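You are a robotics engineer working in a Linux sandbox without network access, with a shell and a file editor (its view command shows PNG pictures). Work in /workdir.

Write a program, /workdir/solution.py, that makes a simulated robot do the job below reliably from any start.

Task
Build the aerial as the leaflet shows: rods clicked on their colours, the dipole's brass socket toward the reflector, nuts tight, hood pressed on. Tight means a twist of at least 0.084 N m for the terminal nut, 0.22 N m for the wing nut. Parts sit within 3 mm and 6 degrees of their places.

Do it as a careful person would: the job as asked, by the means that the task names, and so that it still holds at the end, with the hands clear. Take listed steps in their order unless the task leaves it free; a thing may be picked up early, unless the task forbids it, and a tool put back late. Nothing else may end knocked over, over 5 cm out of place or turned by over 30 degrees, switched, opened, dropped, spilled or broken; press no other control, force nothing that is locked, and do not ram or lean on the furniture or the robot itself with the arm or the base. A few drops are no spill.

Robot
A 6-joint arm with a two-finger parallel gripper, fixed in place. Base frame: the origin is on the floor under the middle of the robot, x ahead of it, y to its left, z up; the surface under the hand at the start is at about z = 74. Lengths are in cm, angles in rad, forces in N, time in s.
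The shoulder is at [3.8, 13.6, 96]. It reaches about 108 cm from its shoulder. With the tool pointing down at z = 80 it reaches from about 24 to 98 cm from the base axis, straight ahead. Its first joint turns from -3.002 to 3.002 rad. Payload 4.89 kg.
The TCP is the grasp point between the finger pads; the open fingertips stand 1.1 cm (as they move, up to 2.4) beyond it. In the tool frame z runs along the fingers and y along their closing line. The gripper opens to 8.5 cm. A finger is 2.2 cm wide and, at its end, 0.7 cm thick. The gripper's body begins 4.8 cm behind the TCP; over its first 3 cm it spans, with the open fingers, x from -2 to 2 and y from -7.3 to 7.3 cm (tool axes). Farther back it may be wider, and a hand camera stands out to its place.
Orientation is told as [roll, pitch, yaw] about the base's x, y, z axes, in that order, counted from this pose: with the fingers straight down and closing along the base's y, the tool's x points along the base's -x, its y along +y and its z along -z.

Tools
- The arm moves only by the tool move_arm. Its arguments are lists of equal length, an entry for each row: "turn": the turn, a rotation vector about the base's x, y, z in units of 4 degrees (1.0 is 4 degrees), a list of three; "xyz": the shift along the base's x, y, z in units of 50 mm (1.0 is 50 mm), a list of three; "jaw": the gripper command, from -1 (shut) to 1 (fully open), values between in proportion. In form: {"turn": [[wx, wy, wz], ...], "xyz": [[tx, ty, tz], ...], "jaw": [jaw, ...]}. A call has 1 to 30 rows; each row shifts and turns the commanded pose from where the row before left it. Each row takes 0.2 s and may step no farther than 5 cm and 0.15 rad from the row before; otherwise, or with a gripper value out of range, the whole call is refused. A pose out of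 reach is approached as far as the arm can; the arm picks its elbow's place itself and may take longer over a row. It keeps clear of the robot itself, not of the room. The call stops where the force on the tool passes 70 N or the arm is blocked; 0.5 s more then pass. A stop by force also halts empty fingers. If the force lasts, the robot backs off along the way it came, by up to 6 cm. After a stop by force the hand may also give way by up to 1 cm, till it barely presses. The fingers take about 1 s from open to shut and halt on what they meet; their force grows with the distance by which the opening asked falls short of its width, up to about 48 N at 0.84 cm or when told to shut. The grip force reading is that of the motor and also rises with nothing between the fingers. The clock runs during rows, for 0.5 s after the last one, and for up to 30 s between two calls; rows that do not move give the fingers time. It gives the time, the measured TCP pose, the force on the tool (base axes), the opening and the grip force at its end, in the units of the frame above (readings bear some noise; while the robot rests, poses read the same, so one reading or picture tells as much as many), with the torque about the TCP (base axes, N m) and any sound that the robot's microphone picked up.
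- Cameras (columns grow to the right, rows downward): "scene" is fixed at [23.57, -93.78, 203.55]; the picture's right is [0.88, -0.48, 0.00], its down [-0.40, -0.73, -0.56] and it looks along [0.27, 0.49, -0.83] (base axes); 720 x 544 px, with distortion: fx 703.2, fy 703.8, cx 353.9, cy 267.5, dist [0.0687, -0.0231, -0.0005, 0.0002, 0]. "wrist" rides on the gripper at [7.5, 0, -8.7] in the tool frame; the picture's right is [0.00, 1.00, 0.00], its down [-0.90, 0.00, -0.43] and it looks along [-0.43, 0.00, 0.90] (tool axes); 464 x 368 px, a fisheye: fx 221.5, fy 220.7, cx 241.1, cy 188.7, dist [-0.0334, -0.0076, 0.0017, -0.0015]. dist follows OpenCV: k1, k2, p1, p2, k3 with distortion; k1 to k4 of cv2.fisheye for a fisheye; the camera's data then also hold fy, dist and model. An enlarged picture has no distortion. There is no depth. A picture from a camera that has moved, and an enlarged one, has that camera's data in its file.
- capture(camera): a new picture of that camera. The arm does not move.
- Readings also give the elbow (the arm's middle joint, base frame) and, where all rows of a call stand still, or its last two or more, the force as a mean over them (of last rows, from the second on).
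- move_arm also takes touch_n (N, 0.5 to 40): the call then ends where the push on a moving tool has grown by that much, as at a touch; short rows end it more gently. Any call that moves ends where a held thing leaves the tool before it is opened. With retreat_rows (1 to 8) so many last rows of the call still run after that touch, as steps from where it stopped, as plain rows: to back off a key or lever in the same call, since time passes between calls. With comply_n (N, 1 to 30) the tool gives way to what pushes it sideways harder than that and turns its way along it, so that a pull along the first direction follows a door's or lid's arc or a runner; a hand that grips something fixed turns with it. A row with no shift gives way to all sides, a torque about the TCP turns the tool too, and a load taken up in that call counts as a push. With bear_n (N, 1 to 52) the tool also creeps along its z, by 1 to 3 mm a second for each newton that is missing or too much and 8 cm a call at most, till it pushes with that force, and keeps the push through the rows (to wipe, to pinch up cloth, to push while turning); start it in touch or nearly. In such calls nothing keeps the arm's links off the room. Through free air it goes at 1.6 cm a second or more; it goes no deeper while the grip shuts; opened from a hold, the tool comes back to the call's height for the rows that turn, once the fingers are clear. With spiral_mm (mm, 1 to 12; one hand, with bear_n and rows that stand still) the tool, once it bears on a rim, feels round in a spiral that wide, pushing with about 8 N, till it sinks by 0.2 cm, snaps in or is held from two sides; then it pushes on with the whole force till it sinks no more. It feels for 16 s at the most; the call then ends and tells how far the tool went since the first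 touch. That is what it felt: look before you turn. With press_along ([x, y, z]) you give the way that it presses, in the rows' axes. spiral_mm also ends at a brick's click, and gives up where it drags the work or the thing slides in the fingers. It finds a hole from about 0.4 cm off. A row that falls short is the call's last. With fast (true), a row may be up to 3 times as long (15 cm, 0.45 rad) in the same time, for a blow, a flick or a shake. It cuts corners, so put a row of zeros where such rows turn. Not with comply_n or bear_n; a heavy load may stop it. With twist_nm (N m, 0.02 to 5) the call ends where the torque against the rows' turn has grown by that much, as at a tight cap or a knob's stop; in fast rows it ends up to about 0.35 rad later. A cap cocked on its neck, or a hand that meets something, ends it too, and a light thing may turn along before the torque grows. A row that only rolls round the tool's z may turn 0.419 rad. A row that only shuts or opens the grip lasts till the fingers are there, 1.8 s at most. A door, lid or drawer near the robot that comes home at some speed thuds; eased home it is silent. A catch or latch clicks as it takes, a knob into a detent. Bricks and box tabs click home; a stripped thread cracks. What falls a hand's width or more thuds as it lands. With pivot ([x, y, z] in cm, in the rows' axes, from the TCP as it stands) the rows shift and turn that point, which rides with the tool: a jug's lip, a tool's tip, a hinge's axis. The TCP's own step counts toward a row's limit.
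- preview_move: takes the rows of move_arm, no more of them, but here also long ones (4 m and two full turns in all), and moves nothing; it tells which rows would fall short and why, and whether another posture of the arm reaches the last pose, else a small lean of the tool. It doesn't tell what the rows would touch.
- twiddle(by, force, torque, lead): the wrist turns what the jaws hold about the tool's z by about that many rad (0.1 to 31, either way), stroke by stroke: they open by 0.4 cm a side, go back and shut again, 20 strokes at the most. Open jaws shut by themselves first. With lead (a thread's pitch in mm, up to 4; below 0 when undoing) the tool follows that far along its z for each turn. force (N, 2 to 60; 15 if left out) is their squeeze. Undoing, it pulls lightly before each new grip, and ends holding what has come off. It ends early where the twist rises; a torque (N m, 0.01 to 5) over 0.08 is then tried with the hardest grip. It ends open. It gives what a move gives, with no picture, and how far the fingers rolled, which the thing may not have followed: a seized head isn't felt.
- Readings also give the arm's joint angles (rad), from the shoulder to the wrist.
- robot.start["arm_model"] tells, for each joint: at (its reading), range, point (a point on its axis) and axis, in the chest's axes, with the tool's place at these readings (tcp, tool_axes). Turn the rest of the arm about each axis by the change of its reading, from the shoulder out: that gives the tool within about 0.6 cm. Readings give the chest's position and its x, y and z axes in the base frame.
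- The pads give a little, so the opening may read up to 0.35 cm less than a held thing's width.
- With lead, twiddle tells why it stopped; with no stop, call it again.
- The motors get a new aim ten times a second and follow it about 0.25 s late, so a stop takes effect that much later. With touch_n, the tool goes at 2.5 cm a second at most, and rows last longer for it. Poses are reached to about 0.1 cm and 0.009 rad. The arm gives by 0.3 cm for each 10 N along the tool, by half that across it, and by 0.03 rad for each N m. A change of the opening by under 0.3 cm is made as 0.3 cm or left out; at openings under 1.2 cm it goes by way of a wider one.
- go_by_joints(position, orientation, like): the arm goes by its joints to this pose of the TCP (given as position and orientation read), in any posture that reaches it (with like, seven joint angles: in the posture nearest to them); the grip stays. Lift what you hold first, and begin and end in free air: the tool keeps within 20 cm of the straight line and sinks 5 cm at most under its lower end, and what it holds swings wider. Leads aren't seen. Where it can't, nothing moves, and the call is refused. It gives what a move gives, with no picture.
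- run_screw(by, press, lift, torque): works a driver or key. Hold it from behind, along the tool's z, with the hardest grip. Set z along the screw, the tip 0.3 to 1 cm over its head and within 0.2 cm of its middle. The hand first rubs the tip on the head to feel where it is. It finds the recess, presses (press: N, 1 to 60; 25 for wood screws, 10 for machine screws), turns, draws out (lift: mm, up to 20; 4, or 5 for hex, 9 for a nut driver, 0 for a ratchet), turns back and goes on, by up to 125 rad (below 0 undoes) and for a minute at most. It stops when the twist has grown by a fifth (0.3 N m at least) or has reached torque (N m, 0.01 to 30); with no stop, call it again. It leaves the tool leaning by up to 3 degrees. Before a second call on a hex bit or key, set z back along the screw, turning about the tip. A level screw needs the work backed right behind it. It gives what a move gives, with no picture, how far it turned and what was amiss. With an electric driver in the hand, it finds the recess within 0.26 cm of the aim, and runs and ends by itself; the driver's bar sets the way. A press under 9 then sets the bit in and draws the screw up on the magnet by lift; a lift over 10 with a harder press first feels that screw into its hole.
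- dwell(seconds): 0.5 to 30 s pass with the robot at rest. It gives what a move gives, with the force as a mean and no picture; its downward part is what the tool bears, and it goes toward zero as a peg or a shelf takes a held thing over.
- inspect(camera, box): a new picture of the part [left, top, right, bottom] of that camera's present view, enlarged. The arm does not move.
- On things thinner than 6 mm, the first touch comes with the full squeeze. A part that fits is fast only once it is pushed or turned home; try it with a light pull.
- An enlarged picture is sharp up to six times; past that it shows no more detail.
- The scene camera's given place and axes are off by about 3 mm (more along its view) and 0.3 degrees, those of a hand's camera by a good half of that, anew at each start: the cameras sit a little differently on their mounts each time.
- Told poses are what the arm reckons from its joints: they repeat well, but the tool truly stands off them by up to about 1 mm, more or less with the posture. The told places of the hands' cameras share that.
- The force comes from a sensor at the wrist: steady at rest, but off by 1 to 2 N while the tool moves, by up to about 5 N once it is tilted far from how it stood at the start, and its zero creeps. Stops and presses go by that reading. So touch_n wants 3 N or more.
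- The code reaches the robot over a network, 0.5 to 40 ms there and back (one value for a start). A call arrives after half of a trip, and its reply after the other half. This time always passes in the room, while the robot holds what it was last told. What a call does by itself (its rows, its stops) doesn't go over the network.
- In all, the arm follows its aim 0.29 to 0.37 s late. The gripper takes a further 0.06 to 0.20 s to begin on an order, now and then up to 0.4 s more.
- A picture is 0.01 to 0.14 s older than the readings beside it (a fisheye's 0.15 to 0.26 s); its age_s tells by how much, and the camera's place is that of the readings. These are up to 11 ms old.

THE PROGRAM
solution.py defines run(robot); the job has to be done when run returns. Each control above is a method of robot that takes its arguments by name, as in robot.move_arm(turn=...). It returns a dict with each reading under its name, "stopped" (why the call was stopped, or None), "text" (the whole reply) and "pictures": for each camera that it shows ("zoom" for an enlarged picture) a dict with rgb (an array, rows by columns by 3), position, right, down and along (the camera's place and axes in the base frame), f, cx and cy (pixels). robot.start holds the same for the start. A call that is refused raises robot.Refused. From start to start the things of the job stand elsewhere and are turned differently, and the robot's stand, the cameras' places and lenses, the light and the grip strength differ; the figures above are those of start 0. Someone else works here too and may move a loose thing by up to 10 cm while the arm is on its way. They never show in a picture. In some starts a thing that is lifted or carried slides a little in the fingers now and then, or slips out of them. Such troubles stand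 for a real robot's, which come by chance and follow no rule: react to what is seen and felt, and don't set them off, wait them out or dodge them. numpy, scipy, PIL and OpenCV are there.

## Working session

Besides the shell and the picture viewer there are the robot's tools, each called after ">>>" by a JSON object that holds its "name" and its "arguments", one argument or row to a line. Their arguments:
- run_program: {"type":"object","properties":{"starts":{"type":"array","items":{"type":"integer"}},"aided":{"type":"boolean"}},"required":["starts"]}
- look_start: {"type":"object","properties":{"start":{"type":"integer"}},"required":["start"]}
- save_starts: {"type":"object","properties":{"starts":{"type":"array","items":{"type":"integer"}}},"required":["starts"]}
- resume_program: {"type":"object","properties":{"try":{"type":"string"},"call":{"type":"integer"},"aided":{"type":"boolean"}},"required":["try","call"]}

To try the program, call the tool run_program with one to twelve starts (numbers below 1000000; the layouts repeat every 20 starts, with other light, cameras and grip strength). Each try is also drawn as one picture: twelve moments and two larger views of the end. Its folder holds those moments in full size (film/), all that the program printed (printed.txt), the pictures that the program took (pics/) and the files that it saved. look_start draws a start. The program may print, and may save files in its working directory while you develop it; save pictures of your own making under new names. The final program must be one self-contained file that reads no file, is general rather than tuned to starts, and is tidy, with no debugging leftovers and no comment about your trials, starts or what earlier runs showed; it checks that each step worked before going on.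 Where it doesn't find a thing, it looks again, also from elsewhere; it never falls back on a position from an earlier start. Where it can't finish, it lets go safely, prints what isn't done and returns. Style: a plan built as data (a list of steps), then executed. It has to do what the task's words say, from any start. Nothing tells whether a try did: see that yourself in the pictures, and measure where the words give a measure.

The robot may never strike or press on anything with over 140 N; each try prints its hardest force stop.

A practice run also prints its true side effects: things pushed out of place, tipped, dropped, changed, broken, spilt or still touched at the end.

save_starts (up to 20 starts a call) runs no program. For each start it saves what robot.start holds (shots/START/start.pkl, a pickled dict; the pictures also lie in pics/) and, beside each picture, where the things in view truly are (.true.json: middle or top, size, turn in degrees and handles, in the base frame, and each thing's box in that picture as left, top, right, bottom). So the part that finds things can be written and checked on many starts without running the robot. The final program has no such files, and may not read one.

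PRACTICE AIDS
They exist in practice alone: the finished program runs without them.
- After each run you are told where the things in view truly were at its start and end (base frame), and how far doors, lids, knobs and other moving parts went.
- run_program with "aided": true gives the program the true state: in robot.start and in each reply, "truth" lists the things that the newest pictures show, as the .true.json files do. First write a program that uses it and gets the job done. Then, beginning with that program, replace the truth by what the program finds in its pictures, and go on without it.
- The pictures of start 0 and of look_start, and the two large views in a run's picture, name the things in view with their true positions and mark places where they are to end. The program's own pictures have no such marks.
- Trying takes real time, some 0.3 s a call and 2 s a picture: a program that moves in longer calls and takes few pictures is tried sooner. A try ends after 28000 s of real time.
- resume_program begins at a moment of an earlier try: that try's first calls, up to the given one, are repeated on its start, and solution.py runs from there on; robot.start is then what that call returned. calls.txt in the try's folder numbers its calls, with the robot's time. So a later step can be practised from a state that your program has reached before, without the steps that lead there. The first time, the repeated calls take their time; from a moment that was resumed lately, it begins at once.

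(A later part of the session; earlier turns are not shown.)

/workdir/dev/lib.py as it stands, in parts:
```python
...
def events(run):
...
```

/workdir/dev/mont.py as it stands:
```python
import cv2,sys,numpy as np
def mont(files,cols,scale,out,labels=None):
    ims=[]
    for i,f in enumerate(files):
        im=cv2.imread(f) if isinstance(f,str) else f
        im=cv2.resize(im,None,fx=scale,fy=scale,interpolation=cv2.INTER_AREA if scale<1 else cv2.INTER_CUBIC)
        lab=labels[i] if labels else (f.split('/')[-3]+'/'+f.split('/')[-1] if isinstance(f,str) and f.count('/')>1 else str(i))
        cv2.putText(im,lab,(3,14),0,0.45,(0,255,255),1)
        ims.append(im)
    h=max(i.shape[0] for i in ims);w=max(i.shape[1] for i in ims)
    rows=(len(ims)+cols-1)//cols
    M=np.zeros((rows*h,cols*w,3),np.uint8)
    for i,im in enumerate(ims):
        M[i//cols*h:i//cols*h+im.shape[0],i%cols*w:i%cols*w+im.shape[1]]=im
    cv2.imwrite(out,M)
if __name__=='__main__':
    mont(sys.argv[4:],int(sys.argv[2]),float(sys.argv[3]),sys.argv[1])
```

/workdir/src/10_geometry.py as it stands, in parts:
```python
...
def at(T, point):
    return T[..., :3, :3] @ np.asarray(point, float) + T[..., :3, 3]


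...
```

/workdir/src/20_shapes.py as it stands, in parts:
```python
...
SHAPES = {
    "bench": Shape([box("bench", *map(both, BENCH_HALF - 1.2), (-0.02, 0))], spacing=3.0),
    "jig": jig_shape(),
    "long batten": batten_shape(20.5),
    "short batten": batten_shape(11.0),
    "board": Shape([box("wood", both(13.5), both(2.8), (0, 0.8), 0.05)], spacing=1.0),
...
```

```bash
cd /workdir && cat src/40_motion.py
```

```text
# ---------------------------------------------------------------- kinematics and free paths

class Linkage:
    """The arm's links, measured from the arm model of the start."""

    def __init__(self, start):
        model = start["arm_model"]
        points, axes = np.array(model["point"]) + start["chest position"], np.array(model["axis"])
        side = axes[1]
        self.base = points[0]
        self.upper, self.fore = (np.linalg.norm(np.cross(points[i] - points[j], side)) for i, j in ((3, 1), (4, 3)))
        self.offsets = (points[[1, 3, 5]] - self.base) @ side
        self.wrist = abs((points[6] - points[4]) @ axes[5])
        self.hand = (np.array(model["tcp"]) - model["point"][5]) @ axes[6]
        self.limits = np.array(model["range"])[[0, 1, 3, 4, 5, 6]]

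    def solve(self, T):
        """For tool poses: joint angles, how far they keep from their limits, and the places of shoulder, elbow and wrists."""
        z = T[..., :3, 2]
        centre = T[..., :3, 3] - self.hand * z
        d = centre - self.base
        q1 = np.arctan2(d[..., 1], d[..., 0]) - np.arcsin(np.clip(self.offsets[2] / np.hypot(d[..., 0], d[..., 1]), -1, 1))
        out = np.stack([np.cos(q1), np.sin(q1), 0 * q1], -1)
        side = np.cross(Z, out)
        link = unit(np.cross(z, side))
        inner = centre - self.wrist * link
        r, h = np.sum((inner - self.base) * out, -1), inner[..., 2] - self.base[2]
        bend = np.arccos(np.clip((r * r + h * h - self.upper ** 2 - self.fore ** 2) / (2 * self.upper * self.fore), -1, 1))
        q2 = np.arctan2(r, h) - np.arctan2(self.fore * np.sin(bend), self.upper + self.fore * np.cos(bend))
        dip = np.arctan2(-link[..., 2], np.sum(link * out, -1))
        x = T[..., :3, 0]
        q = np.stack([q1, q2, bend, q2 + bend - dip, np.arccos(np.clip(np.sum(z * side, -1), -1, 1)),
                      np.arctan2(-np.sum(x * np.cross(z, link), -1), -np.sum(x * link, -1))], -1)
        slack = np.minimum(np.minimum(q - self.limits[:, 0], self.limits[:, 1] - q).min(-1), np.sin(q[..., 4]) - 0.18)
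        elbow = self.base + self.upper * (np.sin(q2)[..., None] * out + np.cos(q2)[..., None] * Z)
        places = [self.base + self.offsets[0] * side, elbow + self.offsets[0] * side, elbow + self.offsets[1] * side,
                  inner + (self.offsets[1] - self.offsets[2]) * side, inner, centre]
        return q, np.minimum(slack, (r - 8) / 24), np.stack(places, -2)

    def sweep(self, A, B):
        """Poses from A to B that swing round the base, with the last joint going the way that its range allows."""
        ends = np.array([A, B])
        q = self.solve(ends)[0]
        d = ends[:, :3, 3] - self.base
        keys = np.c_[np.arctan2(d[:, 1], d[:, 0]), np.hypot(d[:, 0], d[:, 1]), d[:, 2],
                     q[:, 0], q[:, 1] + q[:, 2] - q[:, 3], q[:, 4:]]
        change = np.abs(keys[1] - keys[0])
        n = int(np.ceil(max(np.linalg.norm(change[:3] * [keys[:, 1].max(), 1, 1]) / 4.2,
                            np.linalg.norm([keys[1, 3] - keys[0, 3] - keys[1, 6] + keys[0, 6], *change[4:6]]) / 0.125, 1)))
        azimuth, radius, height, q1, dip, q5, q6 = np.linspace(keys[0], keys[1], n + 1).T[..., None]
        axes = rot(q1 * Z) @ rot(dip * Y) @ rot((np.pi / 2 - q5) * X) @ TOOL_DOWN @ rot(q6 * Z)
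        path = pose(self.base + np.c_[radius * np.cos(azimuth), radius * np.sin(azimuth), height], axes)
        path[-1] = B
        return path[1:]

    def balls(self, places):
        """Centres of balls of radius ARM_RADIUS that cover the links."""
        link = unit(places[..., 5, :] - places[..., 4, :])
        joins = [(1, 2, 0.0), (1, 2, 1.0), (0, 1, 0.6), (4, 5, 0.0), (4, 5, 0.5), (4, 5, 1.0), (3, 4, -0.15), (3, 4, 0.5)]
        joins += [(2, 3, share) for share in np.linspace(0.15, 1, 8)]
        centres = [places[..., a, :] * (1 - share) + places[..., b, :] * share for a, b, share in joins]
        return np.stack(centres + [places[..., 4, :] - 2 * link], -2)

    def own_gap(self, tools, balls):
        """The least gap of the hand to the links, and of both to the plate that the arm stands on."""
        hand = carry(tools, [CAMERA, (0, 0, 0), (0, 5, -6), (0, -5, -6), (0, 0, -13)])
        apart = np.linalg.norm(balls[..., None, :, :] - hand[..., None, :], axis=-1) - ARM_RADIUS
        apart[..., 1:, 3:8] = apart[..., 1:, -1] = np.inf
        beyond = np.abs(np.concatenate([balls[..., 3:, :], hand], -2)) - [18, 18, self.base[2] - 16]
        plate = np.linalg.norm(np.maximum(beyond, 0), axis=-1).min(-1) - ARM_RADIUS - 1.5
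        column = np.linalg.norm((hand - self.base)[..., :2], axis=-1).min(-1) - 20
        return np.minimum.reduce([apart[..., 0, :].min(-1) - 2.2, apart[..., 1:, :].min((-1, -2)) - 4, plate, column])


ARM_RADIUS = 5.6
CAMERA = (8.2, 0, -10.15)


def hand_balls(opening):
    """Rows of place and radius, in the tool's frame, of points and balls that cover the hand."""
    tip, y = fingertip(opening), opening / 2
    knee = np.array([5.5 + 0.13 * y, -6.3 - 0.55 * y])
    side = [(x, y + dy, tip - dz, 0) for x in np.linspace(-1.1, 1.1, 5) for dy in (0, 0.7) for dz in (0, 0.5, 1, 1.6, 2.3, 3, 3.8)]
    side += [(x, y + 0.9, tip - dz, 0.4) for x in both(0.4) for dz in (1.05, 1.8, 2.6, 3.4)]
    side += [(x, y + dy, tip - dz, 0.75) for x in both(0.7) for dy, dz in ((0.8, 4.5), (1.7, 4.7), (2.5, 5.1))]
    side += [(x, *p, 0.85) for x in both(0.6) for p in np.linspace((y + 2.5, tip - 5.1), knee, 5)[1:]]
    side += [(x, *p, 0.8) for x in both(1.2) for p in np.linspace((y + 0.8, tip - 4.5), (1.3, -7.7), 5)[1:]]
    side += [(0, 2.3, -8.3, 2.0), (0, 1.2, -6.8, 2.0), (-4.2, 1.2, -9.2, 1.35), (-4.2, 1.2, -11.2, 1.35)]
    middle = [(0, 0, z, 4.2) for z in (-13.5, -17, -20.5)] + [(*(2.9 * n[:2]), -10.8, 1.0) for n in ring(1, 9, 12)]
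    middle += [(*CAMERA, 2.15), (5.3, 0, -11.4, 1.0)]
    return np.concatenate([side, np.array(side) * [1, -1, 1, 1], middle])


class Thing:
    """A thing on the bench: its kind, its pose (None while unknown) and whether it is built in."""

    def __init__(self, name, kind=None):
        self.name, self.kind = name, kind or name
        self.shape = SHAPES[self.kind]
        self.pose, self.built = None, False
        self.missed = []

    def guesses(self):
        return [] if self.pose is None else [self.pose]

    def lose(self):
        """Notes that the thing is not to be found where it was thought to be."""
        self.missed.append(self.middle())
        self.pose = None

    def possible(self, places):
        """Which places are not among those where a close look found nothing."""
        return np.all([np.linalg.norm(places - miss, axis=-1) > 3 for miss in self.missed] + [np.ones(len(places))], 0)

    def middle(self):
        return at(self.pose, self.shape.middle)

    def distance(self, points, within, T=None):
        """Distances of points from the thing, cut off at within."""
        local = carry(inv(self.pose if T is None else T), points)
        within = np.broadcast_to(np.asarray(within, float), len(local))
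        near = np.flatnonzero(np.maximum.reduce([*np.maximum(self.shape.low - local, local - self.shape.high).T]) < within)
        result = within.copy()
        for first in range(0, len(near), 4000):
            some = near[first:first + 4000]
            result[some] = np.minimum(self.shape.distances(local[some]).min(0), within[some])
        return result


Load = namedtuple("Load", "thing hold")


class Room:
    """The things on the bench, the room that they leave for the arm, and the tool poses at which it has been stuck."""

    FAR = 3.0

    def __init__(self, linkage, things):
        self.linkage, self.things = linkage, things
        self.bench, self.shunned = Thing("bench"), []

    def others(self, *skip):
        return [t for t in self.things.values() if t.pose is not None and t not in skip]

    def inland(self, points):
        """How far inside the bench's outline points lie."""
        return (BENCH_HALF - np.abs(carry(inv(self.bench.pose), points)[..., :2])).min(-1)

    def may_hold(self, thing, points):
        """Where a thing's middle may be: over the bench, clear of the leaflet, and high only if it is on the aerial."""
        leaflet, fit = self.things["leaflet"], self.inland(points) > -2
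        if leaflet.pose is not None:
            fit &= (np.abs(carry(inv(leaflet.pose), points)[..., :2]) > leaflet.shape.high[:2] + 1.0).any(-1)
        if thing.name in SEATS and self.things["jig"].pose is not None:
            fit &= (points[..., 2] < BENCH_Z + 5) | (self.off_site(points) < 0)
        return fit

    def off_site(self, points):
        """How far points lie outside the part of the bench that the finished aerial covers."""
        x, y, _ = np.moveaxis(carry(inv(self.things["jig"].pose), points), -1, 0)
        return np.maximum(np.abs(x - 10) - 21, np.abs(y) - (10.5 - 0.13 * x))

    def clearance(self, points, radii=0.0, skip=(), bench=True):
        """The least gap, for each set of balls, to the bench, the things on it and the walls round it."""
        flat = points.reshape(-1, 3)
        radii = np.broadcast_to(radii, points.shape[:-1]).ravel()
        gaps = np.minimum(flat[:, 2] - BENCH_Z - radii, self.FAR) if bench else np.full(len(flat), self.FAR)
        reach = radii.max() + self.FAR
        low, high = np.array([(column.min() - reach, column.max() + reach) for column in flat.T]).T
        for thing in self.others(*skip):
            corners = carry(thing.pose, thing.shape.hull)
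            if (corners.min(0) < high).all() and (corners.max(0) > low).all():
                gaps = np.minimum(gaps, thing.distance(flat, radii + self.FAR) - radii)
        along, back, _ = carry(inv(self.bench.pose), flat).T
        gaps = np.minimum(gaps, np.minimum(BENCH_HALF[0] + 5 - np.abs(along), BENCH_HALF[1] - back) - radii)
        return gaps.reshape(points.shape[:-1]).min(-1)

    def hand_gap(self, tools, opening, skip=(), bench=True):
        balls = hand_balls(opening)
        return self.clearance(carry(tools, balls[:, :3]), balls[:, 3], skip, bench)

    def arm_gap(self, tools):
        """The links' least gap to the room and to the robot itself; it shrinks, too, toward what is out of reach."""
        _, slack, places = self.linkage.solve(tools)
        balls = self.linkage.balls(places)
        gaps = [14 * slack - 0.3, self.linkage.own_gap(tools, balls), self.clearance(balls, ARM_RADIUS)]
        return np.minimum.reduce(gaps + [0.3 * stride(tools, T) for T in self.shunned])

    def gap(self, tools, opening, load=None):
        """The least gap of arm, hand and load at each tool pose."""
        skip = (load.thing,) if load else ()
        gaps = np.minimum(self.arm_gap(tools), self.hand_gap(tools, opening, skip))
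        if load:
            gaps = np.minimum(gaps, self.clearance(carry(tools @ load.hold, load.thing.shape.outline), 0.0, skip))
        return gaps

    def passable(self, path, opening, load, margin):
        """Whether a path keeps the margin; near its ends it may be as tight as they are."""
        fine = np.concatenate([path[:1]] + [line(a, b, 1.2, 0.1) for a, b in zip(path, path[1:])])
        slack = self.linkage.solve(fine)[1]
        if slack.min() < min(slack[0] - 0.01, 0.08):
            return False
        gaps = self.gap(fine, opening, load)
        level = shifted(fine, -fine[:, 2:3, 3] * Z)
        run = np.r_[0, np.cumsum(stride(level[1:], level[:-1]))]
        first, last = np.minimum(gaps[[0, -1]] - 0.15, 0.25)
        return bool((gaps >= np.minimum(margin, np.minimum(first + 0.3 * run, last + 0.3 * (run[-1] - run))))[1:].all())

    def raised(self, T, height, opening, load):
        """T lifted till hand and load are that high above the bench, and drawn in or out where the reach ends."""
        balls = hand_balls(opening)
        lowest = (carry(T, balls[:, :3])[:, 2] - balls[:, 3]).min()
        if load:
            lowest = min(lowest, carry(T @ load.hold, load.thing.shape.hull)[:, 2].min())
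        inward = unit((self.linkage.base - T[:3, 3]) * [1, 1, 0])
        tries = shifted(T, max(BENCH_Z + height - lowest, 0) * Z + np.array([0, 2, -2, 4, -4, 7, -7, 11, 16, 22])[:, None] * inward)
        return tries[np.argmax(np.minimum(self.arm_gap(tries), 2.1))]

    def route(self, A, B, opening, load=None):
        """A free path from A to B, or None."""
        for height, inner in ((0, False), (5, False), (11, False), (16, False), (16, True), (22, True), (30, False), (30, True)):
            up, down = (self.raised(T, height, opening, load) for T in (A, B))
            stops = [up, down]
            if inner:
                stops[1:1] = [shifted(T, unit((self.linkage.base - T[:3, 3]) * [1, 1, 0])
                                      * max(np.linalg.norm((T[:3, 3] - self.linkage.base)[:2]) - 45, 0)) for T in stops]
            legs = [line(A, up, 4.2, 1)] if gap(A, up)[0] > 0.01 else []
            legs += [self.linkage.sweep(a, b) for a, b in zip(stops, stops[1:])]
            legs += [line(down, B, 4.2, 1)] if gap(down, B)[0] > 0.01 else []
            path = np.concatenate([A[None]] + legs)
            if self.passable(path, opening, load, 2.0):
                return path[1:]
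        return None
```

```bash
cd /workdir && sed -n '/^class Arm/,$p' src/40_motion.py src/30_arm.py | head -5; grep -n "^class\|^def " src/30_arm.py; cat src/30_arm.py
```

```text
class Arm:
    """Moves the tool and keeps track of its commanded pose (aim), its measured pose (tool) and its load."""

    def __init__(self, robot, room):
        self.robot, self.room = robot, room
6:def fingertip(opening):
11:class Setback(Exception):
15:class Arm:
# ---------------------------------------------------------------- the arm

FULL_OPENING = 8.53


def fingertip(opening):
    """How far the fingertips stand beyond the TCP at an opening."""
    return np.sqrt(5.715 ** 2 - (opening / 2 - 0.52) ** 2) - 3.275


class Setback(Exception):
    """Something did not go as planned; the step may be tried anew."""


class Arm:
    """Moves the tool and keeps track of its commanded pose (aim), its measured pose (tool) and its load."""

    def __init__(self, robot, room):
        self.robot, self.room = robot, room
        self.jaw, self.load, self.gripped, self.heard = 1.0, None, 0.0, ""
        self.note(robot.start)
        self.aim, self.trust = self.tool, 4

    def note(self, reply):
        self.reply = reply
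        self.tool = pose(reply["position"], Rotation.from_euler("xyz", reply["orientation"]).as_matrix() @ TOOL_DOWN)
        self.opening = reply["opening"]
        self.force = np.array(reply["wrist_force"], float)
        self.torque = np.array(reply["moment"], float)
        self.heard += str(reply.get("heard", ""))

    def rows(self, poses):
        before = np.concatenate([self.aim[None], poses[:-1]])
        turns = rotvec(poses[:, :3, :3] @ np.swapaxes(before[:, :3, :3], 1, 2))
        return dict(turn=(turns / np.radians(4)).tolist(), xyz=((poses - before)[:, :3, 3] / 5).tolist(),
                    jaw=[self.jaw] * len(poses))

    def move(self, *goals, step=4.5, swing=0.14, rest=0, loaded=False, **options):
        """Goes through the goals in straight lines; tells whether it got to the last."""
        poses = np.concatenate([line(a, b, step, swing) for a, b in zip((self.aim,) + goals, goals)]
                               + [goals[-1][None]] * rest)
        yields = "comply_n" in options or "bear_n" in options
        for first in range(0, len(poses), 30):
            part = poses[first:first + 30]
            self.note(self.robot.move_arm(**self.rows(part), **options))
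            if "out of reach" in self.reply["text"]:
                self.aim, self.trust = self.tool, 0
                self.room.shunned.append(self.tool)
                raise Setback("the arm does not reach there")
            if self.reply["stopped"]:
                self.halted(np.concatenate([self.aim[None], part]), yields)
                return False
            self.aim = part[-1]
        if yields:
            self.aim, self.trust = self.tool, 0
        elif not loaded:
            self.reckon()
        return True

    def travel(self, goal):
        """Goes to a pose by a free way, and comes to rest there."""
        for _ in range(3):
            width = self.opening if self.load else max(self.opening, (self.jaw + 1) * FULL_OPENING / 2)
            path = self.room.route(self.aim, goal, width, self.load)
            if path is None:
                raise Setback("there is no free way")
            arrived = self.move(*path, step=4.9, swing=0.149, rest=2)
            self.check_load()
            if arrived:
                return
            if not self.load:
                break
        raise Setback("the arm was stopped on its way")

    def check_load(self):
        """Makes sure that what was gripped is still between the fingers."""
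        if self.load and self.reply["stopped"]:
            self.dwell()
        if self.load and self.opening < self.gripped - 0.2:
            thing, self.load = self.load.thing, None
            thing.pose = None
            raise Setback("the %s slipped out of the fingers" % thing.name)

    def halted(self, path, yields):
        """After a stop the commanded pose lies on the path, as far along as the tool got."""
        fine = np.concatenate([path[:1]] + [line(a, b, 0.02, 0.004) for a, b in zip(path, path[1:])])
        off = np.linalg.norm((fine - self.tool)[:, :3] * [5, 5, 5, 1], axis=(1, 2))
        on_path = not yields and off.min() < 0.25
        self.aim, self.trust = (fine[off.argmin()], min(self.trust, 3)) if on_path else (self.tool, 0)

    def reckon(self):
        """In free air the tool stands at its aim on average, so each arrival corrects the aim a little."""
        distance, angle = gap(self.aim, self.tool)
        self.trust = 0 if distance > 0.25 or angle > 0.03 else self.trust
        share = max(1 / (self.trust + 1), 0.12)
        turn = rot(share * rotvec(self.tool[:3, :3] @ self.aim[:3, :3].T))
        self.aim = pose((self.aim + share * (self.tool - self.aim))[:3, 3], turn @ self.aim[:3, :3])
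        self.trust += 1

    def set_jaws(self, opening, rows=2):
        self.jaw = float(np.clip(2 * opening / FULL_OPENING - 1, -1, 1))
        self.move(self.aim, rest=rows - 1, loaded=True)
        return self.opening

    def spread(self):
        """Has the fingers open wide during the next move, after rising to where there is room for that."""
        lifts = shifted(self.aim, np.array([0, 2, 4, 7, 11])[:, None] * Z)
        roomy = np.argmax(self.room.hand_gap(lifts, FULL_OPENING) > 1.0) if self.jaw < 1 else 0
        if roomy:
            self.travel(lifts[roomy])
        self.jaw = 1.0

    def dwell(self, seconds=0.5):
        self.note(self.robot.dwell(seconds=seconds))

    def roll(self):
        """The reading of the arm's last joint."""
        return self.room.linkage.solve(self.aim)[0][5]

    def roll_by(self, angle, swing=0.41, **options):
        """Turns the tool about its own z, which drives a nut in if the angle is above zero."""
        return self.move(*(self.aim @ pose(axes=rot(share * angle * Z)) for share in (0.5, 1)), swing=swing, **options)
```

```bash
cd /workdir && cat dev/lib.py dev/harness.py dev/full.py dev/mk.sh dev/l.sh dev/ed.py; ls runs | tail -12; ls runs/039_start61
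```

```text
import os; os.environ["OMP_NUM_THREADS"]=os.environ["OPENBLAS_NUM_THREADS"]="1"
import glob,pickle,json,time,sys,os
sys.path.insert(0,'/workdir/dev')
exec(''.join(open(f).read()+'\n\n' for f in sorted(glob.glob('/workdir/src/*.py'))))
from mont import mont
import meas
def loadset(run):
    d=pickle.load(open(run+'/meta.pkl','rb')); F=sorted(glob.glob(run+'/pics/*zoom.png'),key=lambda f:int(os.path.basename(f).split('_')[0]))
    d['views']=[View(meas.load(f),m['tool'],m['opening']) for f,m in zip(F,d['meta'])]
    for v,m in zip(d['views'],d['meta']): v.tag=m['tag']
    px=np.concatenate([v.small.reshape(-1,3)[::7] for v in d['views'] if v.tag=='survey' or v.tag[0]=='wide']).astype(float)
    L=np.log(px+4); a=L[:,1]-L[:,0]; b=L[:,1]-L[:,2]; m=(a>.22)&(b>-.02)&(a+2*b>.4)&(a<.7)
    d['gains']=BENCH_GREEN/np.median(px[m],0)
    for v in d['views']: v.adjust(pose(),d['gains'])
    return d
def draw(v,things,scale=1,known=()):
    im=cv2.resize(v.rgb[...,::-1].copy(),None,fx=scale,fy=scale,interpolation=cv2.INTER_CUBIC)
    im=(255*(im/255.)**.75).astype(np.uint8)
    for t in things:
        if t.pose is None: continue
        dep=v.expect([k for k in list(things)+list(known) if k is not t and k.pose is not None])[0].ravel()
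        P,n,w=contour(t.shape,t.pose,v,dep)
        for p,ww in zip(v.project(P)[0],w): cv2.circle(im,tuple(int(x) for x in (p+.5)*scale-.5+.5),1 if scale>1 else 0,(255,0,255) if ww>.3 else (255,255,0),-1)
    return im
NAMES={'reflector bar':'reflector','balun board':'balun','wing nut':'wing nut','folded dipole':'dipole','terminal nut':'nut','weather hood':'hood','narrow board':'board','short batten':'short batten','long batten':'long batten','leaflet':'leaflet'}
def kind_of(t):
    if t['name']=='director rod': return {round(l,1):c+' rod' for c,l in ROD_LENGTHS.items()}[t['size'][1]]
    return NAMES.get(t['name'])
def tilt_of(T): return np.degrees(np.arccos(np.clip(T[2,2],-1,1)))
ORDER=['jig','leaflet','board','long batten','short batten','dipole']+[c+' rod' for c in ROD_LENGTHS]+['reflector','hood','balun','nut','nut','wing nut']
def surveyed(run,quiet=True):
    d=loadset(run); V=[v for v in d['views'] if v.tag=='survey']; n=int(run.split('start')[1])%20
    B=Thing('bench'); B.pose=bench_in([pickle.load(open(f'/workdir/shots/{n}/start.pkl','rb'))['pictures']['scene']]+[v.picture for v in V])
    dice=np.random.default_rng(0); known=[B]
    allowed=lambda P:(BENCH_HALF-np.abs(carry(inv(B.pose),P)[...,:2])).min(-1)>0
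    for k in ORDER:
        t0=time.time(); th=Thing(k); S=Search(th,V,known,dice); T=S.run(allowed)
        if T is None: print(k,'none'); continue
        th.pose=T; q=S.quality(T); known.append(th)
        tr=sorted([t for t in d['truth'] if kind_of(t)==k],key=lambda t:np.linalg.norm(t['centre']-th.middle())); th.truth=tr[0] if tr else None
        bad=tr and (np.linalg.norm(th.middle()-tr[0]['centre'])>.7+(k=='leaflet') or abs(tilt_of(T)-tr[0]['tilt'])>15)
        if bad or not quiet: print('%-13s q %.2f seen %.1f tilt %3.0f lift %.1f t %.1f'%(k,*q,tilt_of(T),lowest(th.shape,T),time.time()-t0),(th.middle()-tr[0]['centre']).round(1) if tr else th.middle().round(1),tr[0]['tilt'] if tr else '')
    d['known']=known; return d
def fitted(run):
    d=loadset(run); f=pickle.load(open(run+'/fit.pkl','rb')); d['known']=[]; d['C']=f['C']
    for k,T,tr in f['known']:
        th=Thing(k); th.pose=T; th.truth=tr; d['known'].append(th)
    for v in d['views']: v.adjust(f['C'],d['gains'])
    return d
def asmeas(v): return dict(position=v.eye,right=v.camera[:3,0],down=v.camera[:3,1],along=v.camera[:3,2],f=v.f,cx=v.centre[0],cy=v.centre[1],bgr=v.rgb[...,::-1].copy())
def closeups(d,name,which='tight',k=0):
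    i=[i for i,t in enumerate(d['parts']) if kind_of(t)==name][k]
    return [v for v in d['views'] if v.tag==(which,i)],d['parts'][i]
def load2(run):
    d=pickle.load(open(run+'/meta2.pkl','rb')); F=sorted(glob.glob(run+'/pics/*zoom.png'),key=lambda f:int(os.path.basename(f).split('_')[0]))
    d['views']=[View(meas.load(f),m['tool'],m['opening']) for f,m in zip(F,d['meta'])]
    for v,m in zip(d['views'],d['meta']): v.tag=m['tag']; v.adjust(d['C'],d['gains'])
    d['B']=Thing('bench'); d['B'].pose=d['bench']; d['things']={}
    for n,T in d['poses'].items():
        th=Thing(n,'nut' if n.startswith('nut') else n); th.pose=T; d['things'][n]=th
    return d
def truth_of(d,th,T=None):
    T=th.pose if T is None else T
    tr=[t for t in d['truth'] if kind_of(t)==th.kind]
    if not tr or T is None: return None
    return min(tr,key=lambda t:np.linalg.norm(t['centre']-at(T,th.shape.middle)))
def offline_eyes(d):
    room=Room(None,{n:Thing(n,'nut' if n.startswith('nut') else n) for n in d['poses']}); room.bench.pose=d['bench']
    E=Eyes.__new__(Eyes); E.room=room; E.dice=np.random.default_rng(1); E.gains=d['gains']; E.correction=d['C']; return E
def offline_room(run):
    d=pickle.load(open(run+'/meta2.pkl','rb')); G=pickle.load(open(run+'/gt.pkl','rb'))
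    st=pickle.load(open('/workdir/shots/%d/start.pkl'%(int(run.split('start')[1])%20),'rb'))
    N={'nut 1':'first nut','nut 2':'second nut'}
    room=Room(Linkage(st),{N.get(n,n):Thing(N.get(n,n),'nut' if n in N else n) for n in G}); room.bench.pose=d['bench']
    for n,T in G.items(): room.things[N.get(n,n)].pose=T
    return room
def lean(T): return np.degrees(np.arccos(-T[2,2].clip(-1,1)))
def state_room(path):
    import zlib,base64
    d=pickle.loads(zlib.decompress(base64.b64decode(open(path).read()))); T={n:Thing(n,t['kind']) for n,t in d['th'].items()}
    for n,t in d['th'].items(): T[n].__dict__.update({k:v for k,v in t.items() if k!='shape'})
    L=Linkage(pickle.load(open('/workdir/shots/0/start.pkl','rb'))); room=Room(L,T); room.bench.pose=d['bench']; return room
def zooms(run):
    F=sorted(glob.glob(run+'/pics/*zoom.png'),key=lambda f:int(f.split('/')[-1].split('_')[0]))
    return dict(zip([int(l.split()[0]) for l in open(run+'/calls.txt') if l.split()[-1]=='inspect'][-len(F):],F))
def state_of(path):
    import zlib,base64
    return pickle.loads(zlib.decompress(base64.b64decode(open(path).read())))
def replay(run,state):
    """offline Eyes of a saved state, and a function that gives the views of a range of calls"""
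    d=state_of(run+'/state_%s.txt'%state if '/' not in state else state); room=state_room(run+'/state_%s.txt'%state if '/' not in state else state)
    E=Eyes.__new__(Eyes); E.__dict__.update(d['e'],room=room); D=zooms(run)
    def views(a,b=None,opening=8.53):
        out=[]
        for n in D:
            if a<=n<=(b or a):
                p=meas.load(D[n]); v=View(p,camera_of(p)@inv(E.mount),opening); v.adjust(E.correction,E.gains); v.n=n; out.append(v)
        return out
    return E,room.things,views
def show(ims,cols=3,out='/workdir/tmp/m1.png'):
    while len(ims)%cols: ims=ims+[0*ims[0]]
    cv2.imwrite(out,np.vstack([np.hstack(ims[i:i+cols]) for i in range(0,len(ims),cols)]))
def events(run):
    out=[]
    with open(run+'/events.pkl','rb') as f:
        while True:
            try: out.append(pickle.load(f))
            except EOFError: break
    D=zooms(run)
    for e in out: e['files']=[D.get(n) for n,_,_ in e['shots']]; e['n']=e['shots'][0][0] if e['shots'] else -1; e['run']=run
    return out
LINK=Linkage(pickle.load(open('/workdir/shots/0/start.pkl','rb')))
def stage(e,when='poses'):
    """offline eyes, things and views of a recorded event"""
    TH={n:Thing(n,'nut' if n in('first nut','second nut') else n) for n in e[when]}
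    for n,t in TH.items(): t.pose=e[when][n]; t.built=n in e['built']
    room=Room(LINK,TH); room.bench.pose=e['bench']
    E=Eyes.__new__(Eyes); E.room=room; E.dice=np.random.default_rng(1); E.gains=e['gains']; E.correction=e['C']; V=[]
    for f,(n,tool,op) in zip(e['files'],e['shots']):
        v=View(meas.load(f),tool,op); v.adjust(e['C'],e['gains']); v.n=n; V.append(v)
    return E,TH,V
def true_of(e,t,T):
    c=[x for x in e['truth'] if 'size' in x and kind_of(x)==t.kind]
    return min(c,key=lambda x:np.linalg.norm(at(T,t.shape.middle)-x['centre'])) if c else None


# ======================= development harness (not part of the solution)
import pickle,base64,zlib,time,traceback
def f2(x,n=2): return '['+' '.join('%.*f'%(n,v) for v in np.ravel(x))+']'
def lean(T): return np.degrees(np.arccos(np.clip(-T[2,2],-1,1)))
def tilt_of(T): return np.degrees(np.arccos(np.clip(T[2,2],-1,1)))
LOG=open('log.txt','w')
def log(*a): print('%4d'%ROBOT.n,*a,file=LOG,flush=True)
def say(*a): log(*a); print('%4d'%ROBOT.n,*a)
class Spy:
    def __init__(s,robot,n=0): s.r=robot; s.n=n; s.start=robot.start; s.Refused=robot.Refused; s.truth=[]; s.ops=s.op=[]
    def __getattr__(s,name):
        f=getattr(s.r,name)
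        def call(**k):
            r=f(**k); s.n+=1; s.ops=(s.ops+[r.get('opening')])[-4:]; s.op=s.ops; s.truth=r.get('truth') or s.truth
            o={a:b for a,b in k.items() if a not in('turn','xyz','jaw','camera','box')}
            t=r.get('text',''); extra=[l for l in t.split('\n') if any(w in l.lower() for w in('heard','sound','click','thud','crack','stopp','rolled','sank','sink','spiral','first touch','reach'))]
            if name!='inspect' and (o and o!={'touch_n':5} and 'twist_nm' not in o and name!='dwell' or r.get('stopped') or extra) and 'position' in r:
                log('   ',name,o,len(k.get('jaw',[])),'p',f2(r['position']),'F',f2(r['wrist_force'],1),'M',f2(r['moment']),'op',r['opening'],(r.get('stopped') or '').split(';')[0].replace('the force on the tool changed by as much as was asked','touch'),' | '.join(e for e in extra if not e.startswith('stopped'))[:400])
            return r
        return call
def trace(cls,name,show):
    f=getattr(cls,name)
    def g(s,*a,**k):
        pre=show(s,*a) if show else None
        r=f(s,*a,**k)
        if pre: pre(r)
        return r
    setattr(cls,name,g)
def rel(A,B,axes=np.eye(3),c=(0,0,0)): return f2((at(A,c)-at(B,c))@axes)+f2(np.degrees(rotvec(A[:3,:3]@B[:3,:3].T))@axes,1)
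NAMES={'reflector bar':'reflector','balun board':'balun','wing nut':'wing nut','folded dipole':'dipole','terminal nut':'nut','weather hood':'hood'}
def vs(t,T):
    c=[x for x in ROBOT.truth if 'size' in x and (NAMES.get(x['name'])==t.kind or x['name']=='director rod' and t.kind.endswith('rod') and abs(x['size'][1]-ROD_LENGTHS[t.kind[:-4]])<.1)]
    if not c or T is None: return ''
    m=at(T,t.shape.middle); x=min(c,key=lambda x:np.linalg.norm(m-x['centre'])); return 'ERR %s tilt %d/%d'%(f2(m-x['centre']),round(tilt_of(T)),x['tilt'])
trace(Eyes,'study',lambda s,t,*a:lambda r:log('study',t.name,r,*(() if t.pose is None else (f2(t.middle(),1),'tilt %d lift %.2f'%(tilt_of(t.pose),lowest(t.shape,t.pose)),vs(t,t.pose)))))
trace(Eyes,'identify',lambda s,*a:lambda r:log('identify missing',[n for n,t in s.room.things.items() if t.pose is None]))
trace(Eyes,'in_hand',lambda s,t,H:lambda r:log('  in_hand',t.name,'near',rel(s.last[0],s.arm.tool@H,s.arm.tool[:3,:3],t.shape.middle),'%.2f'%s.last[1],'far',rel(s.last[2],s.arm.tool@H,s.arm.tool[:3,:3],t.shape.middle),'%.2f'%s.last[3],vs(t,s.arm.tool@r)))
trace(Hands,'pick',lambda s,t,m:(log('pick',t.name,'w%.2f lean %d/%d'%(m.width,lean(m.way_in[1]),lean(m.target@inv(m.hold))),'hold',f2(at(m.hold,t.shape.middle)),'out',f2((m.way_out[-1]-m.way_in[1])[:3,3],1),'to',f2(m.target[:3,3],1),'tilt %d'%tilt_of(m.target)),lambda r:log('  gripped',s.arm.gripped))[1])
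trace(Builder,'stroke',lambda s,n,c,tw:(lambda k:lambda r:log('  stroke',n.name,f2(s.arm.tool[:3,3]-c),f2(s.arm.force,1),f2(tw[k:])))(len(tw)))
trace(Builder,'bring',lambda s,p:lambda r:log('  brought',p.name,f2(s.offset(r))))
trace(Eyes,'still_there',lambda s,p:lambda r:r or log('  still_there',p.name,r))
EVENTS,SHOTS=[],[]
trace(Eyes,'view',lambda s,*a:lambda r:SHOTS.append((ROBOT.n,r.tool,r.opening)))
def record(name):
    def show(s,*a):
        e=dict(what=name,name=a[0].name if a and isinstance(a[0],Thing) else None,arg=a[1:],poses={n:t.pose for n,t in s.room.things.items()},built=[n for n,t in s.room.things.items() if t.built]); k=len(SHOTS)
        def post(r):
            e.update(shots=SHOTS[k:],result=r,after={n:t.pose for n,t in s.room.things.items()},truth=ROBOT.truth,C=s.correction,gains=s.gains,bench=s.room.bench.pose,tool=s.arm.tool); EVENTS.append(e)
            with open('events.pkl','ab') as f: pickle.dump(e,f)
        return post
    trace(Eyes,name,show)
for _n in ('study','in_hand','still_there','survey'): record(_n)
_init=Setback.__init__
Setback.__init__=lambda s,*a:(say('SETBACK',*a,'op',ROBOT.op),_init(s,*a))[1]
def save(B,name):
    keep=B.arm.robot; B.arm.robot=B.eyes.robot=None
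    th={n:dict(t.__dict__,shape=None) for n,t in B.things.items()}; a=dict(B.arm.__dict__,room=None,load=B.arm.load and (B.arm.load.thing.name,B.arm.load.hold),reply={k:v for k,v in B.arm.reply.items() if k!='pictures'})
    e=dict(B.eyes.__dict__,arm=None,room=None); e['lens']=dict(e['lens'],rgb=np.zeros(e['lens']['rgb'].shape,np.uint8))
    open('state_%s.txt'%name.replace(' ','_'),'wb').write(base64.b64encode(zlib.compress(pickle.dumps(dict(th=th,a=a,e=e,link=B.room.linkage.__dict__,bench=B.room.bench.pose,n=ROBOT.n,own={k:v for k,v in B.__dict__.items() if k not in('things','room','arm','eyes','planner','hands')})))))
    B.arm.robot=B.eyes.robot=keep
def restore(robot,blob):
    d=pickle.loads(zlib.decompress(base64.b64decode(blob))); B=Builder.__new__(Builder); robot.n=d['n']; B.__dict__.update(d['own'])
    B.things={n:Thing(n,t['kind']) for n,t in d['th'].items()}
    for n,t in d['th'].items(): B.things[n].__dict__.update({k:v for k,v in t.items() if k!='shape'})
    L=Linkage.__new__(Linkage); L.__dict__.update(d['link']); B.room=Room(L,B.things); B.room.bench.pose=d['bench']
    B.arm=Arm.__new__(Arm); B.arm.heard=''; B.arm.__dict__.update(d['a'],robot=robot,room=B.room); l=B.arm.load; B.arm.load=l and Load(B.things[l[0]],l[1])
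    B.eyes=Eyes.__new__(Eyes); B.eyes.__dict__.update(d['e'],robot=robot,arm=B.arm,room=B.room)
    B.planner=Planner(B.room); B.hands=Hands(B.arm,B.eyes,B.planner); return B
def run(robot):
    global ROBOT
    ROBOT=Spy(robot); B=restore(ROBOT,STATE) if STATE else Builder(ROBOT)
    script(B)
def retry(B,f,*a):
    for k in range(4):
        try: B.hands.free(); return f(*a)
        except Setback: pass
    raise RuntimeError('gave up')
def height(B,seat): return (B.arm.tool@B.arm.load.hold-seat)[:3,3]
def snap(B,p,r=3): B.eyes.view(p,r)
def script(B):
    t0=time.process_time()
    for i,(action,name) in enumerate(PLAN_OF_WORK):
        if i<getattr(B,'step',0): continue
        ok=attempt(ROBOT,B,action,name); B.step=i+1; save(B,'%02d'%i); log('=== done',ok,action.__name__,name,'t',B.arm.reply.get('t'),'cpu %d'%(time.process_time()-t0))
        if not ok: say('FAILED',action.__name__,name); return
    say('BUILT')
#!/bin/bash
# mk.sh script.py [state file]: builds a development solution.py; prints the call to resume from
cd /workdir; cat src/*.py dev/harness.py $1 > solution.py
if [ -n "$2" ]; then echo "STATE='$(cat $2)'" >> solution.py; python3 -c "
import pickle,zlib,base64;print('resume at call',pickle.loads(zlib.decompress(base64.b64decode(open('$2').read())))['n'])"; else echo "STATE=None" >> solution.py; fi
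python3 -m py_compile solution.py
#!/bin/bash
# l.sh [lines] [run]: tail of a run's log, without the routine put-down lines
R=${2:-$(ls -d /workdir/runs/* | tail -1)}; grep -v "{'touch_n': 3} 8 \|  gripped " $R/log.txt | tail -${1:-30} | cut -c1-${W:-230}
import glob
def sub(old,new,count=1):
    hits=[f for f in sorted(glob.glob('/workdir/src/*.py')) if old in open(f).read()]
    assert len(hits)==1,(hits,old)
    s=open(hits[0]).read(); assert s.count(old)==count,(s.count(old),old)
    open(hits[0],'w').write(s.replace(old,new))
def between(start,end,new):
    hits=[f for f in sorted(glob.glob('/workdir/src/*.py')) if start in open(f).read()]
    assert len(hits)==1,(hits,start)
    s=open(hits[0]).read(); i=s.index(start); j=len(s) if end is None else s.index(end,i+1)
    open(hits[0],'w').write(s[:i]+new+s[j:])
036_start0
037_start62
037_start63
037_start66
037_start69
038_start63
039_start61
039_start64
039_start65
039_start67
039_start68
039_start70
calls.txt
events.pkl
film
film.png
log.txt
pics
printed.txt
solution.py
state_00.txt
state_01.txt
state_02.txt
```

```bash
cd /workdir && W=200 dev/l.sh 60 runs/039_start68
```

```text
 219 pick wing nut w1.68 lean 21/19 hold [-0.72 -0.01 2.31] out [-0.0 -0.0 3.0] to [41.3 -35.4 74.9] tilt 108
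 226 SETBACK the fingers did not close on the wing nut as they should op [2.72, 0.84, 2.72, 2.72]
 235 study wing nut False
 256 identify missing []
 265 study wing nut False
 286 identify missing []
 295 study wing nut False
 316 identify missing []
 325 study wing nut False
 346 identify missing []
 355 study wing nut None
 376 identify missing ['wing nut']
 376 SETBACK the wing nut is not to be found op [8.51, None, 8.51, None]
 403 identify missing ['wing nut']
 424 identify missing []
 434 study wing nut False
 455 identify missing []
 464 study wing nut None
 485 identify missing []
 494 study wing nut False
 515 identify missing []
 524 study wing nut False
 545 identify missing ['wing nut']
 545 SETBACK the wing nut is not to be found op [8.51, None, 8.51, None]
 572 identify missing []
 582 study wing nut None
 603 identify missing []
 612 study wing nut False
 633 identify missing ['wing nut']
 654 identify missing []
 663 study wing nut False
 684 identify missing []
 693 study wing nut False
 714 identify missing []
 723 study wing nut False
 723 SETBACK the wing nut is not to be found op [None, 8.47, None, None]
 750 identify missing []
 760 study wing nut False
 781 identify missing []
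 790 study wing nut None
 811 identify missing ['wing nut']
 832 identify missing []
 841 study wing nut False
 862 identify missing []
 871 study wing nut False
 892 identify missing []
 901 study wing nut None
 901 SETBACK the wing nut is not to be found op [None, 8.51, None, None]
 928 identify missing []
 938 study wing nut False
 959 identify missing ['wing nut']
 980 identify missing []
 989 study wing nut False
1010 identify missing []
1019 study wing nut True [62.0 -62.6 74.6] tilt 120 lift -0.01 ERR [-0.16 -0.02 -0.03] tilt 120/120
1019 pick wing nut w3.70 lean 0/11 hold [1.26 0.00 1.72] out [0.0 0.0 3.0] to [41.3 -47.4 74.9] tilt 108
1022   still_there wing nut False
1022 SETBACK the wing nut has moved op [None, 4.71, 4.71, None]
1022 === done False screw_on wing nut t 1321.0 cpu 102
1022 FAILED screw_on wing nut
```

```bash
cd /workdir && W=220 dev/l.sh 200 runs/039_start61 | head -40; cat dev/t27.py dev/t31.py dev/t23.py
```

```text
  21 identify missing []
  57 study wing nut True [82.7 -4.3 74.7] tilt 90 lift 0.01 ERR [0.10 0.09 -0.03] tilt 90/90
  66 study first nut True [58.9 -1.3 74.6] tilt 90 lift 0.00 ERR [0.12 0.06 0.03] tilt 90/90
  75 study second nut True [38.8 8.9 74.7] tilt 88 lift 0.04 ERR [0.11 0.06 0.08] tilt 89/90
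  75 === done True find jig t 90.3 cpu 24
  84 study blue rod True [24.8 32.5 75.0] tilt 89 lift 0.00 ERR [0.09 0.08 0.00] tilt 90/90
  84 pick blue rod w2.52 lean 0/0 hold [1.03 0.00 1.65] out [0.0 0.0 3.0] to [28.7 65.1 75.0] tilt 89
  93   in_hand blue rod near [0.10 0.12 0.00][0.0 -0.0 -0.0] 0.44 far [0.11 0.12 0.00][-0.0 -2.0 0.0] 0.42 ERR [0.10 0.06 -0.00] tilt 90/90
  98 === done True make_room reflector t 123.7 cpu 27
 107 study reflector True [56.3 22.6 75.0] tilt 0 lift -0.00 ERR [0.10 0.04 0.00] tilt 0/0
 107 pick reflector w1.80 lean 0/0 hold [-7.56 0.00 2.33] out [0.0 -0.0 3.0] to [30.8 41.8 80.0] tilt 0
 115   in_hand reflector near [0.04 0.03 0.00][0.0 -0.1 0.0] 0.55 far [-0.21 0.02 0.02][0.0 -0.8 0.0] 0.62 ERR [-0.12 -0.02 -0.02] tilt 0/0
 117     move_arm {'touch_n': 5} 12 p [25.56 36.50 83.99] F [0.1 0.3 -0.5] M [-0.06 0.05 0.02] op 1.8 stopped in row 4: touch 
 119     move_arm {'bear_n': 8, 'spiral_mm': 4, 'press_along': [0, 0, -1]} 10 p [25.78 36.56 80.31] F [0.6 0.7 -0.4] M [-0.09 0.07 0.01] op 1.8 stopped in row 10: it sank and bears again, or is held from two sides the to
 122   brought reflector [-0.02 -0.32 -0.11]
 125   still_there reflector False
 125 SETBACK the reflector does not stay in its seat op [1.8, 2.88, 2.88, None]
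 134 study reflector False
 155 identify missing ['reflector']
 176 identify missing ['reflector']
 197 identify missing ['reflector']
 218 identify missing ['reflector']
 239 identify missing ['reflector']
 239 SETBACK the reflector is not to be found op [8.51, None, 8.51, None]
 260 identify missing ['reflector']
 281 identify missing ['reflector']
 302 identify missing ['reflector']
 323 identify missing ['reflector']
 344 identify missing ['reflector']
 365 identify missing ['reflector']
 365 SETBACK the reflector is not to be found op [8.51, None, 8.51, None]
 386 identify missing ['reflector']
 407 identify missing ['reflector']
 428 identify missing ['reflector']
 449 identify missing ['reflector']
 470 identify missing ['reflector']
 491 identify missing ['reflector']
 491 SETBACK the reflector is not to be found op [8.51, None, 8.51, None]
 512 identify missing ['reflector']
 533 identify missing ['reflector']
exec(open('/workdir/dev/lib.py').read())
run,n=sys.argv[1],int(sys.argv[2])
e=[e for e in events(run) if e['shots'] and e['shots'][0][0]<=n<=e['shots'][-1][0]][0]
E,TH,V=stage(e,'after'); t=TH[e['name']]
print(e['what'],e['name'],t.pose is not None and (t.middle().round(2),tilt_of(t.pose)),t.pose is not None and true_of(e,t,t.pose))
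show([draw(v,[x for x in TH.values()]) for v in V[1::2]+V[::2]],min(3,len(V)))
exec(open('/workdir/dev/lib.py').read())
run=sys.argv[1]; name=sys.argv[2]
for e in [e for e in events(run) if e['what']=='survey'][:int(sys.argv[3])]:
    E,TH,V=stage(e,'after'); t=TH[name]; t.pose=None
    for seed in range(3):
        E.dice=np.random.default_rng(seed); S=E.search(t,V); T=S.run(lambda p:E.room.may_hold(t,p)); 
        print(e['n'],None if T is None else (at(T,t.shape.middle).round(1),round(tilt_of(T)),np.round(S.quality(T),2)),T is not None and true_of(e,t,T) and true_of(e,t,T)['centre'])
t.pose=T; show([draw(v,list(TH.values())) for v in V][:9],3)
exec(open('/workdir/dev/lib.py').read())
np.set_printoptions(precision=2,suppress=True,linewidth=200)
for a in sys.argv[1:]:
    run,name=a.split(':'); room=state_room(run) if run.endswith('.txt') else offline_room(run); t=room.things[name]; P=Planner(room)
    tools,g=P.reachable(t); ok=np.isfinite(g.cost); idx=np.flatnonzero(ok); idx=idx[::max(1,len(idx)//12000)]
    c=g.cost[idx]+np.concatenate([P.room_cost(tools[i],g.width[i],t) for i in np.array_split(idx,20)])
    print(a,len(g.cost),ok.sum(),'roomy',np.isfinite(c).sum(),'of',len(idx),'own gap',room.clearance(carry(t.pose,t.shape.outline),0.,(t,),bench=False))
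    W=P.ways_out(t); print('ways',[np.round(w[-1],1).tolist() for w in W])
    for j in np.argsort(c)[:8]:
        i=idx[j]
        if np.isfinite(c[j]): print('  c%.2f w%.1f lean %d'%(c[j],g.width[i],lean(tools[i])),g.tool[i][:3,3],'in',P.way_in(tools[i],g.width[i]) is not None,'out',P.clear_way(tools[i],g.width[i],W,(t,)) is not None)
    m=P.to_bench(t); print('move',m is not None)
```

```bash
cd /workdir && W=200 dev/l.sh 300 runs/039_start68 | head -32; timeout 100 python3 - <<'E'
exec(open('/workdir/dev/lib.py').read())
for e in events('runs/039_start68'):
    if e['name']=='wing nut' and e['n']<300: print(e['what'],e['n'],e['result'],[(x['centre'],x['tilt']) for x in e['truth'] if x['name']=='wing nut'], None if e['after']['wing nut'] is None else at(e['after']['wing nut'],SHAPES['wing nut'].middle).round(2))
E
```

```text
  21 identify missing []
  57 study wing nut True [60.8 -62.0 74.7] tilt 90 lift -0.00 ERR [-0.19 -0.01 -0.04] tilt 90/90
  66 study first nut True [35.7 -43.4 74.6] tilt 89 lift -0.01 ERR [-0.16 -0.03 0.03] tilt 89/90
  75 study second nut True [37.3 -48.7 74.6] tilt 90 lift -0.00 ERR [-0.16 0.01 0.02] tilt 90/90
  75 === done True find jig t 91.4 cpu 25
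  84 study red rod True [68.5 -4.2 75.0] tilt 89 lift 0.00 ERR [-0.07 0.04 0.01] tilt 90/90
  84 pick red rod w2.52 lean 0/0 hold [-1.03 0.00 1.75] out [0.0 -0.0 3.0] to [71.4 15.3 75.0] tilt 89
  92   in_hand red rod near [0.04 -0.06 0.00][-0.0 -0.0 0.0] 0.57 far [-0.04 -0.05 0.13][-0.0 -0.0 0.0] 0.59 ERR [-0.02 0.04 0.01] tilt 90/90
 106 study green rod True [46.9 2.3 75.0] tilt 89 lift 0.00 ERR [-0.08 0.06 0.01] tilt 90/90
 106 pick green rod w2.52 lean 39/50 hold [0.95 0.00 2.31] out [0.0 -0.0 3.0] to [62.6 36.0 75.2] tilt 0
 114   in_hand green rod near [0.03 -0.04 -0.00][-0.0 -0.1 0.0] 0.45 far [0.02 -0.04 -0.04][-0.0 -2.1 0.0] 0.51 ERR [-0.02 -0.00 -0.00] tilt 0/1
 119 === done True make_room reflector t 155.1 cpu 30
 129 study reflector True [69.5 -50.8 75.0] tilt 0 lift -0.00 ERR [-0.12 -0.02 -0.00] tilt 0/0
 129 pick reflector w1.80 lean 0/0 hold [-2.52 0.00 2.33] out [0.0 -0.0 3.0] to [56.2 2.8 79.9] tilt 0
 132   still_there reflector False
 132 SETBACK the reflector has moved op [None, 2.75, 2.75, None]
 141 study reflector False [75.0 -45.1 75.0] tilt 0 lift 0.00 ERR [-0.30 0.05 0.00] tilt 0/0
 150 study reflector True [74.5 -44.8 75.0] tilt 0 lift -0.00 ERR [-0.76 0.41 -0.00] tilt 0/0
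 150 pick reflector w1.80 lean 0/0 hold [2.52 0.00 2.33] out [-0.0 -0.0 3.0] to [56.2 2.8 79.9] tilt 0
 158   in_hand reflector near [0.01 0.01 -0.00][0.0 -0.0 0.0] 0.57 far [-0.61 0.01 -0.07][-0.0 1.8 0.0] 0.73 ERR [-0.84 -0.00 0.04] tilt 0/1
 160     move_arm {'touch_n': 5} 12 p [58.51 2.80 83.98] F [-3.7 1.2 0.8] M [0.05 0.03 -0.02] op 1.81 stopped in row 4: touch 
 162     move_arm {'bear_n': 8, 'spiral_mm': 4, 'press_along': [0, 0, -1]} 10 p [57.89 2.67 82.49] F [0.4 -0.3 0.9] M [0.02 0.00 0.02] op 1.81 stopped in row 10: it sank and bears again, or is held fr
 165     move_arm {'touch_n': 5} 3 p [58.04 2.75 82.49] F [-1.5 -0.1 0.8] M [0.05 -0.14 0.09] op 1.81 stopped in row 3: touch 
 167     move_arm {'bear_n': 8, 'spiral_mm': 4, 'press_along': [0, 0, -1]} 10 p [58.04 2.71 82.37] F [12.3 -3.1 2.4] M [0.00 -0.34 0.15] op 1.81  the tool went since the first touch: [-0.01, -0.01, -0
 169     move_arm {'touch_n': 5} 4 p [58.00 2.81 82.41] F [0.8 -0.3 0.5] M [0.00 0.02 0.01] op 1.81 stopped in row 3: touch 
 171     move_arm {'bear_n': 8, 'spiral_mm': 4, 'press_along': [0, 0, -1]} 10 p [58.08 2.75 82.40] F [-0.8 -0.4 0.4] M [-0.01 -0.04 0.01] op 1.81 stopped in row 10: it sank and bears again, or is held
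 174     move_arm {'touch_n': 5} 4 p [58.03 2.73 82.42] F [-0.1 -0.6 0.1] M [0.06 0.00 0.02] op 1.81 stopped in row 4: touch 
 175   brought reflector [-0.04 0.72 0.40]
 178 === done True lay_on reflector t 251.6 cpu 34
 187 study wing nut True [60.8 -62.0 74.7] tilt 90 lift -0.00 ERR [-0.17 -0.03 -0.03] tilt 90/90
 187 pick wing nut w1.68 lean 0/18 hold [1.08 -0.01 2.33] out [0.0 0.0 3.0] to [41.3 -35.4 74.9] tilt 108
 194 SETBACK the fingers did not close on the wing nut as they should op [2.68, 0.8, 2.72, 2.68]
study 50 True [([61.0, -62.0, 74.7], 90)] [ 60.81 -62.01  74.66]
study 180 True [([61.0, -62.0, 74.7], 90)] [ 60.83 -62.03  74.67]
still_there 190 True [([61.0, -62.0, 74.7], 90)] [ 60.83 -62.03  74.67]
study 196 True [([61.2, -62.3, 74.7], 90)] [ 61.01 -62.27  74.61]
still_there 206 True [([61.2, -62.3, 74.7], 90)] [ 61.01 -62.27  74.61]
study 212 True [([61.5, -62.3, 74.7], 90)] [ 61.35 -62.34  74.63]
still_there 222 True [([61.5, -62.3, 74.7], 90)] [ 61.35 -62.34  74.63]
study 228 False [([62.2, -62.6, 74.6], 120)] None
study 258 False [([62.2, -62.6, 74.6], 120)] None
study 288 False [([62.2, -62.6, 74.6], 120)] None
```

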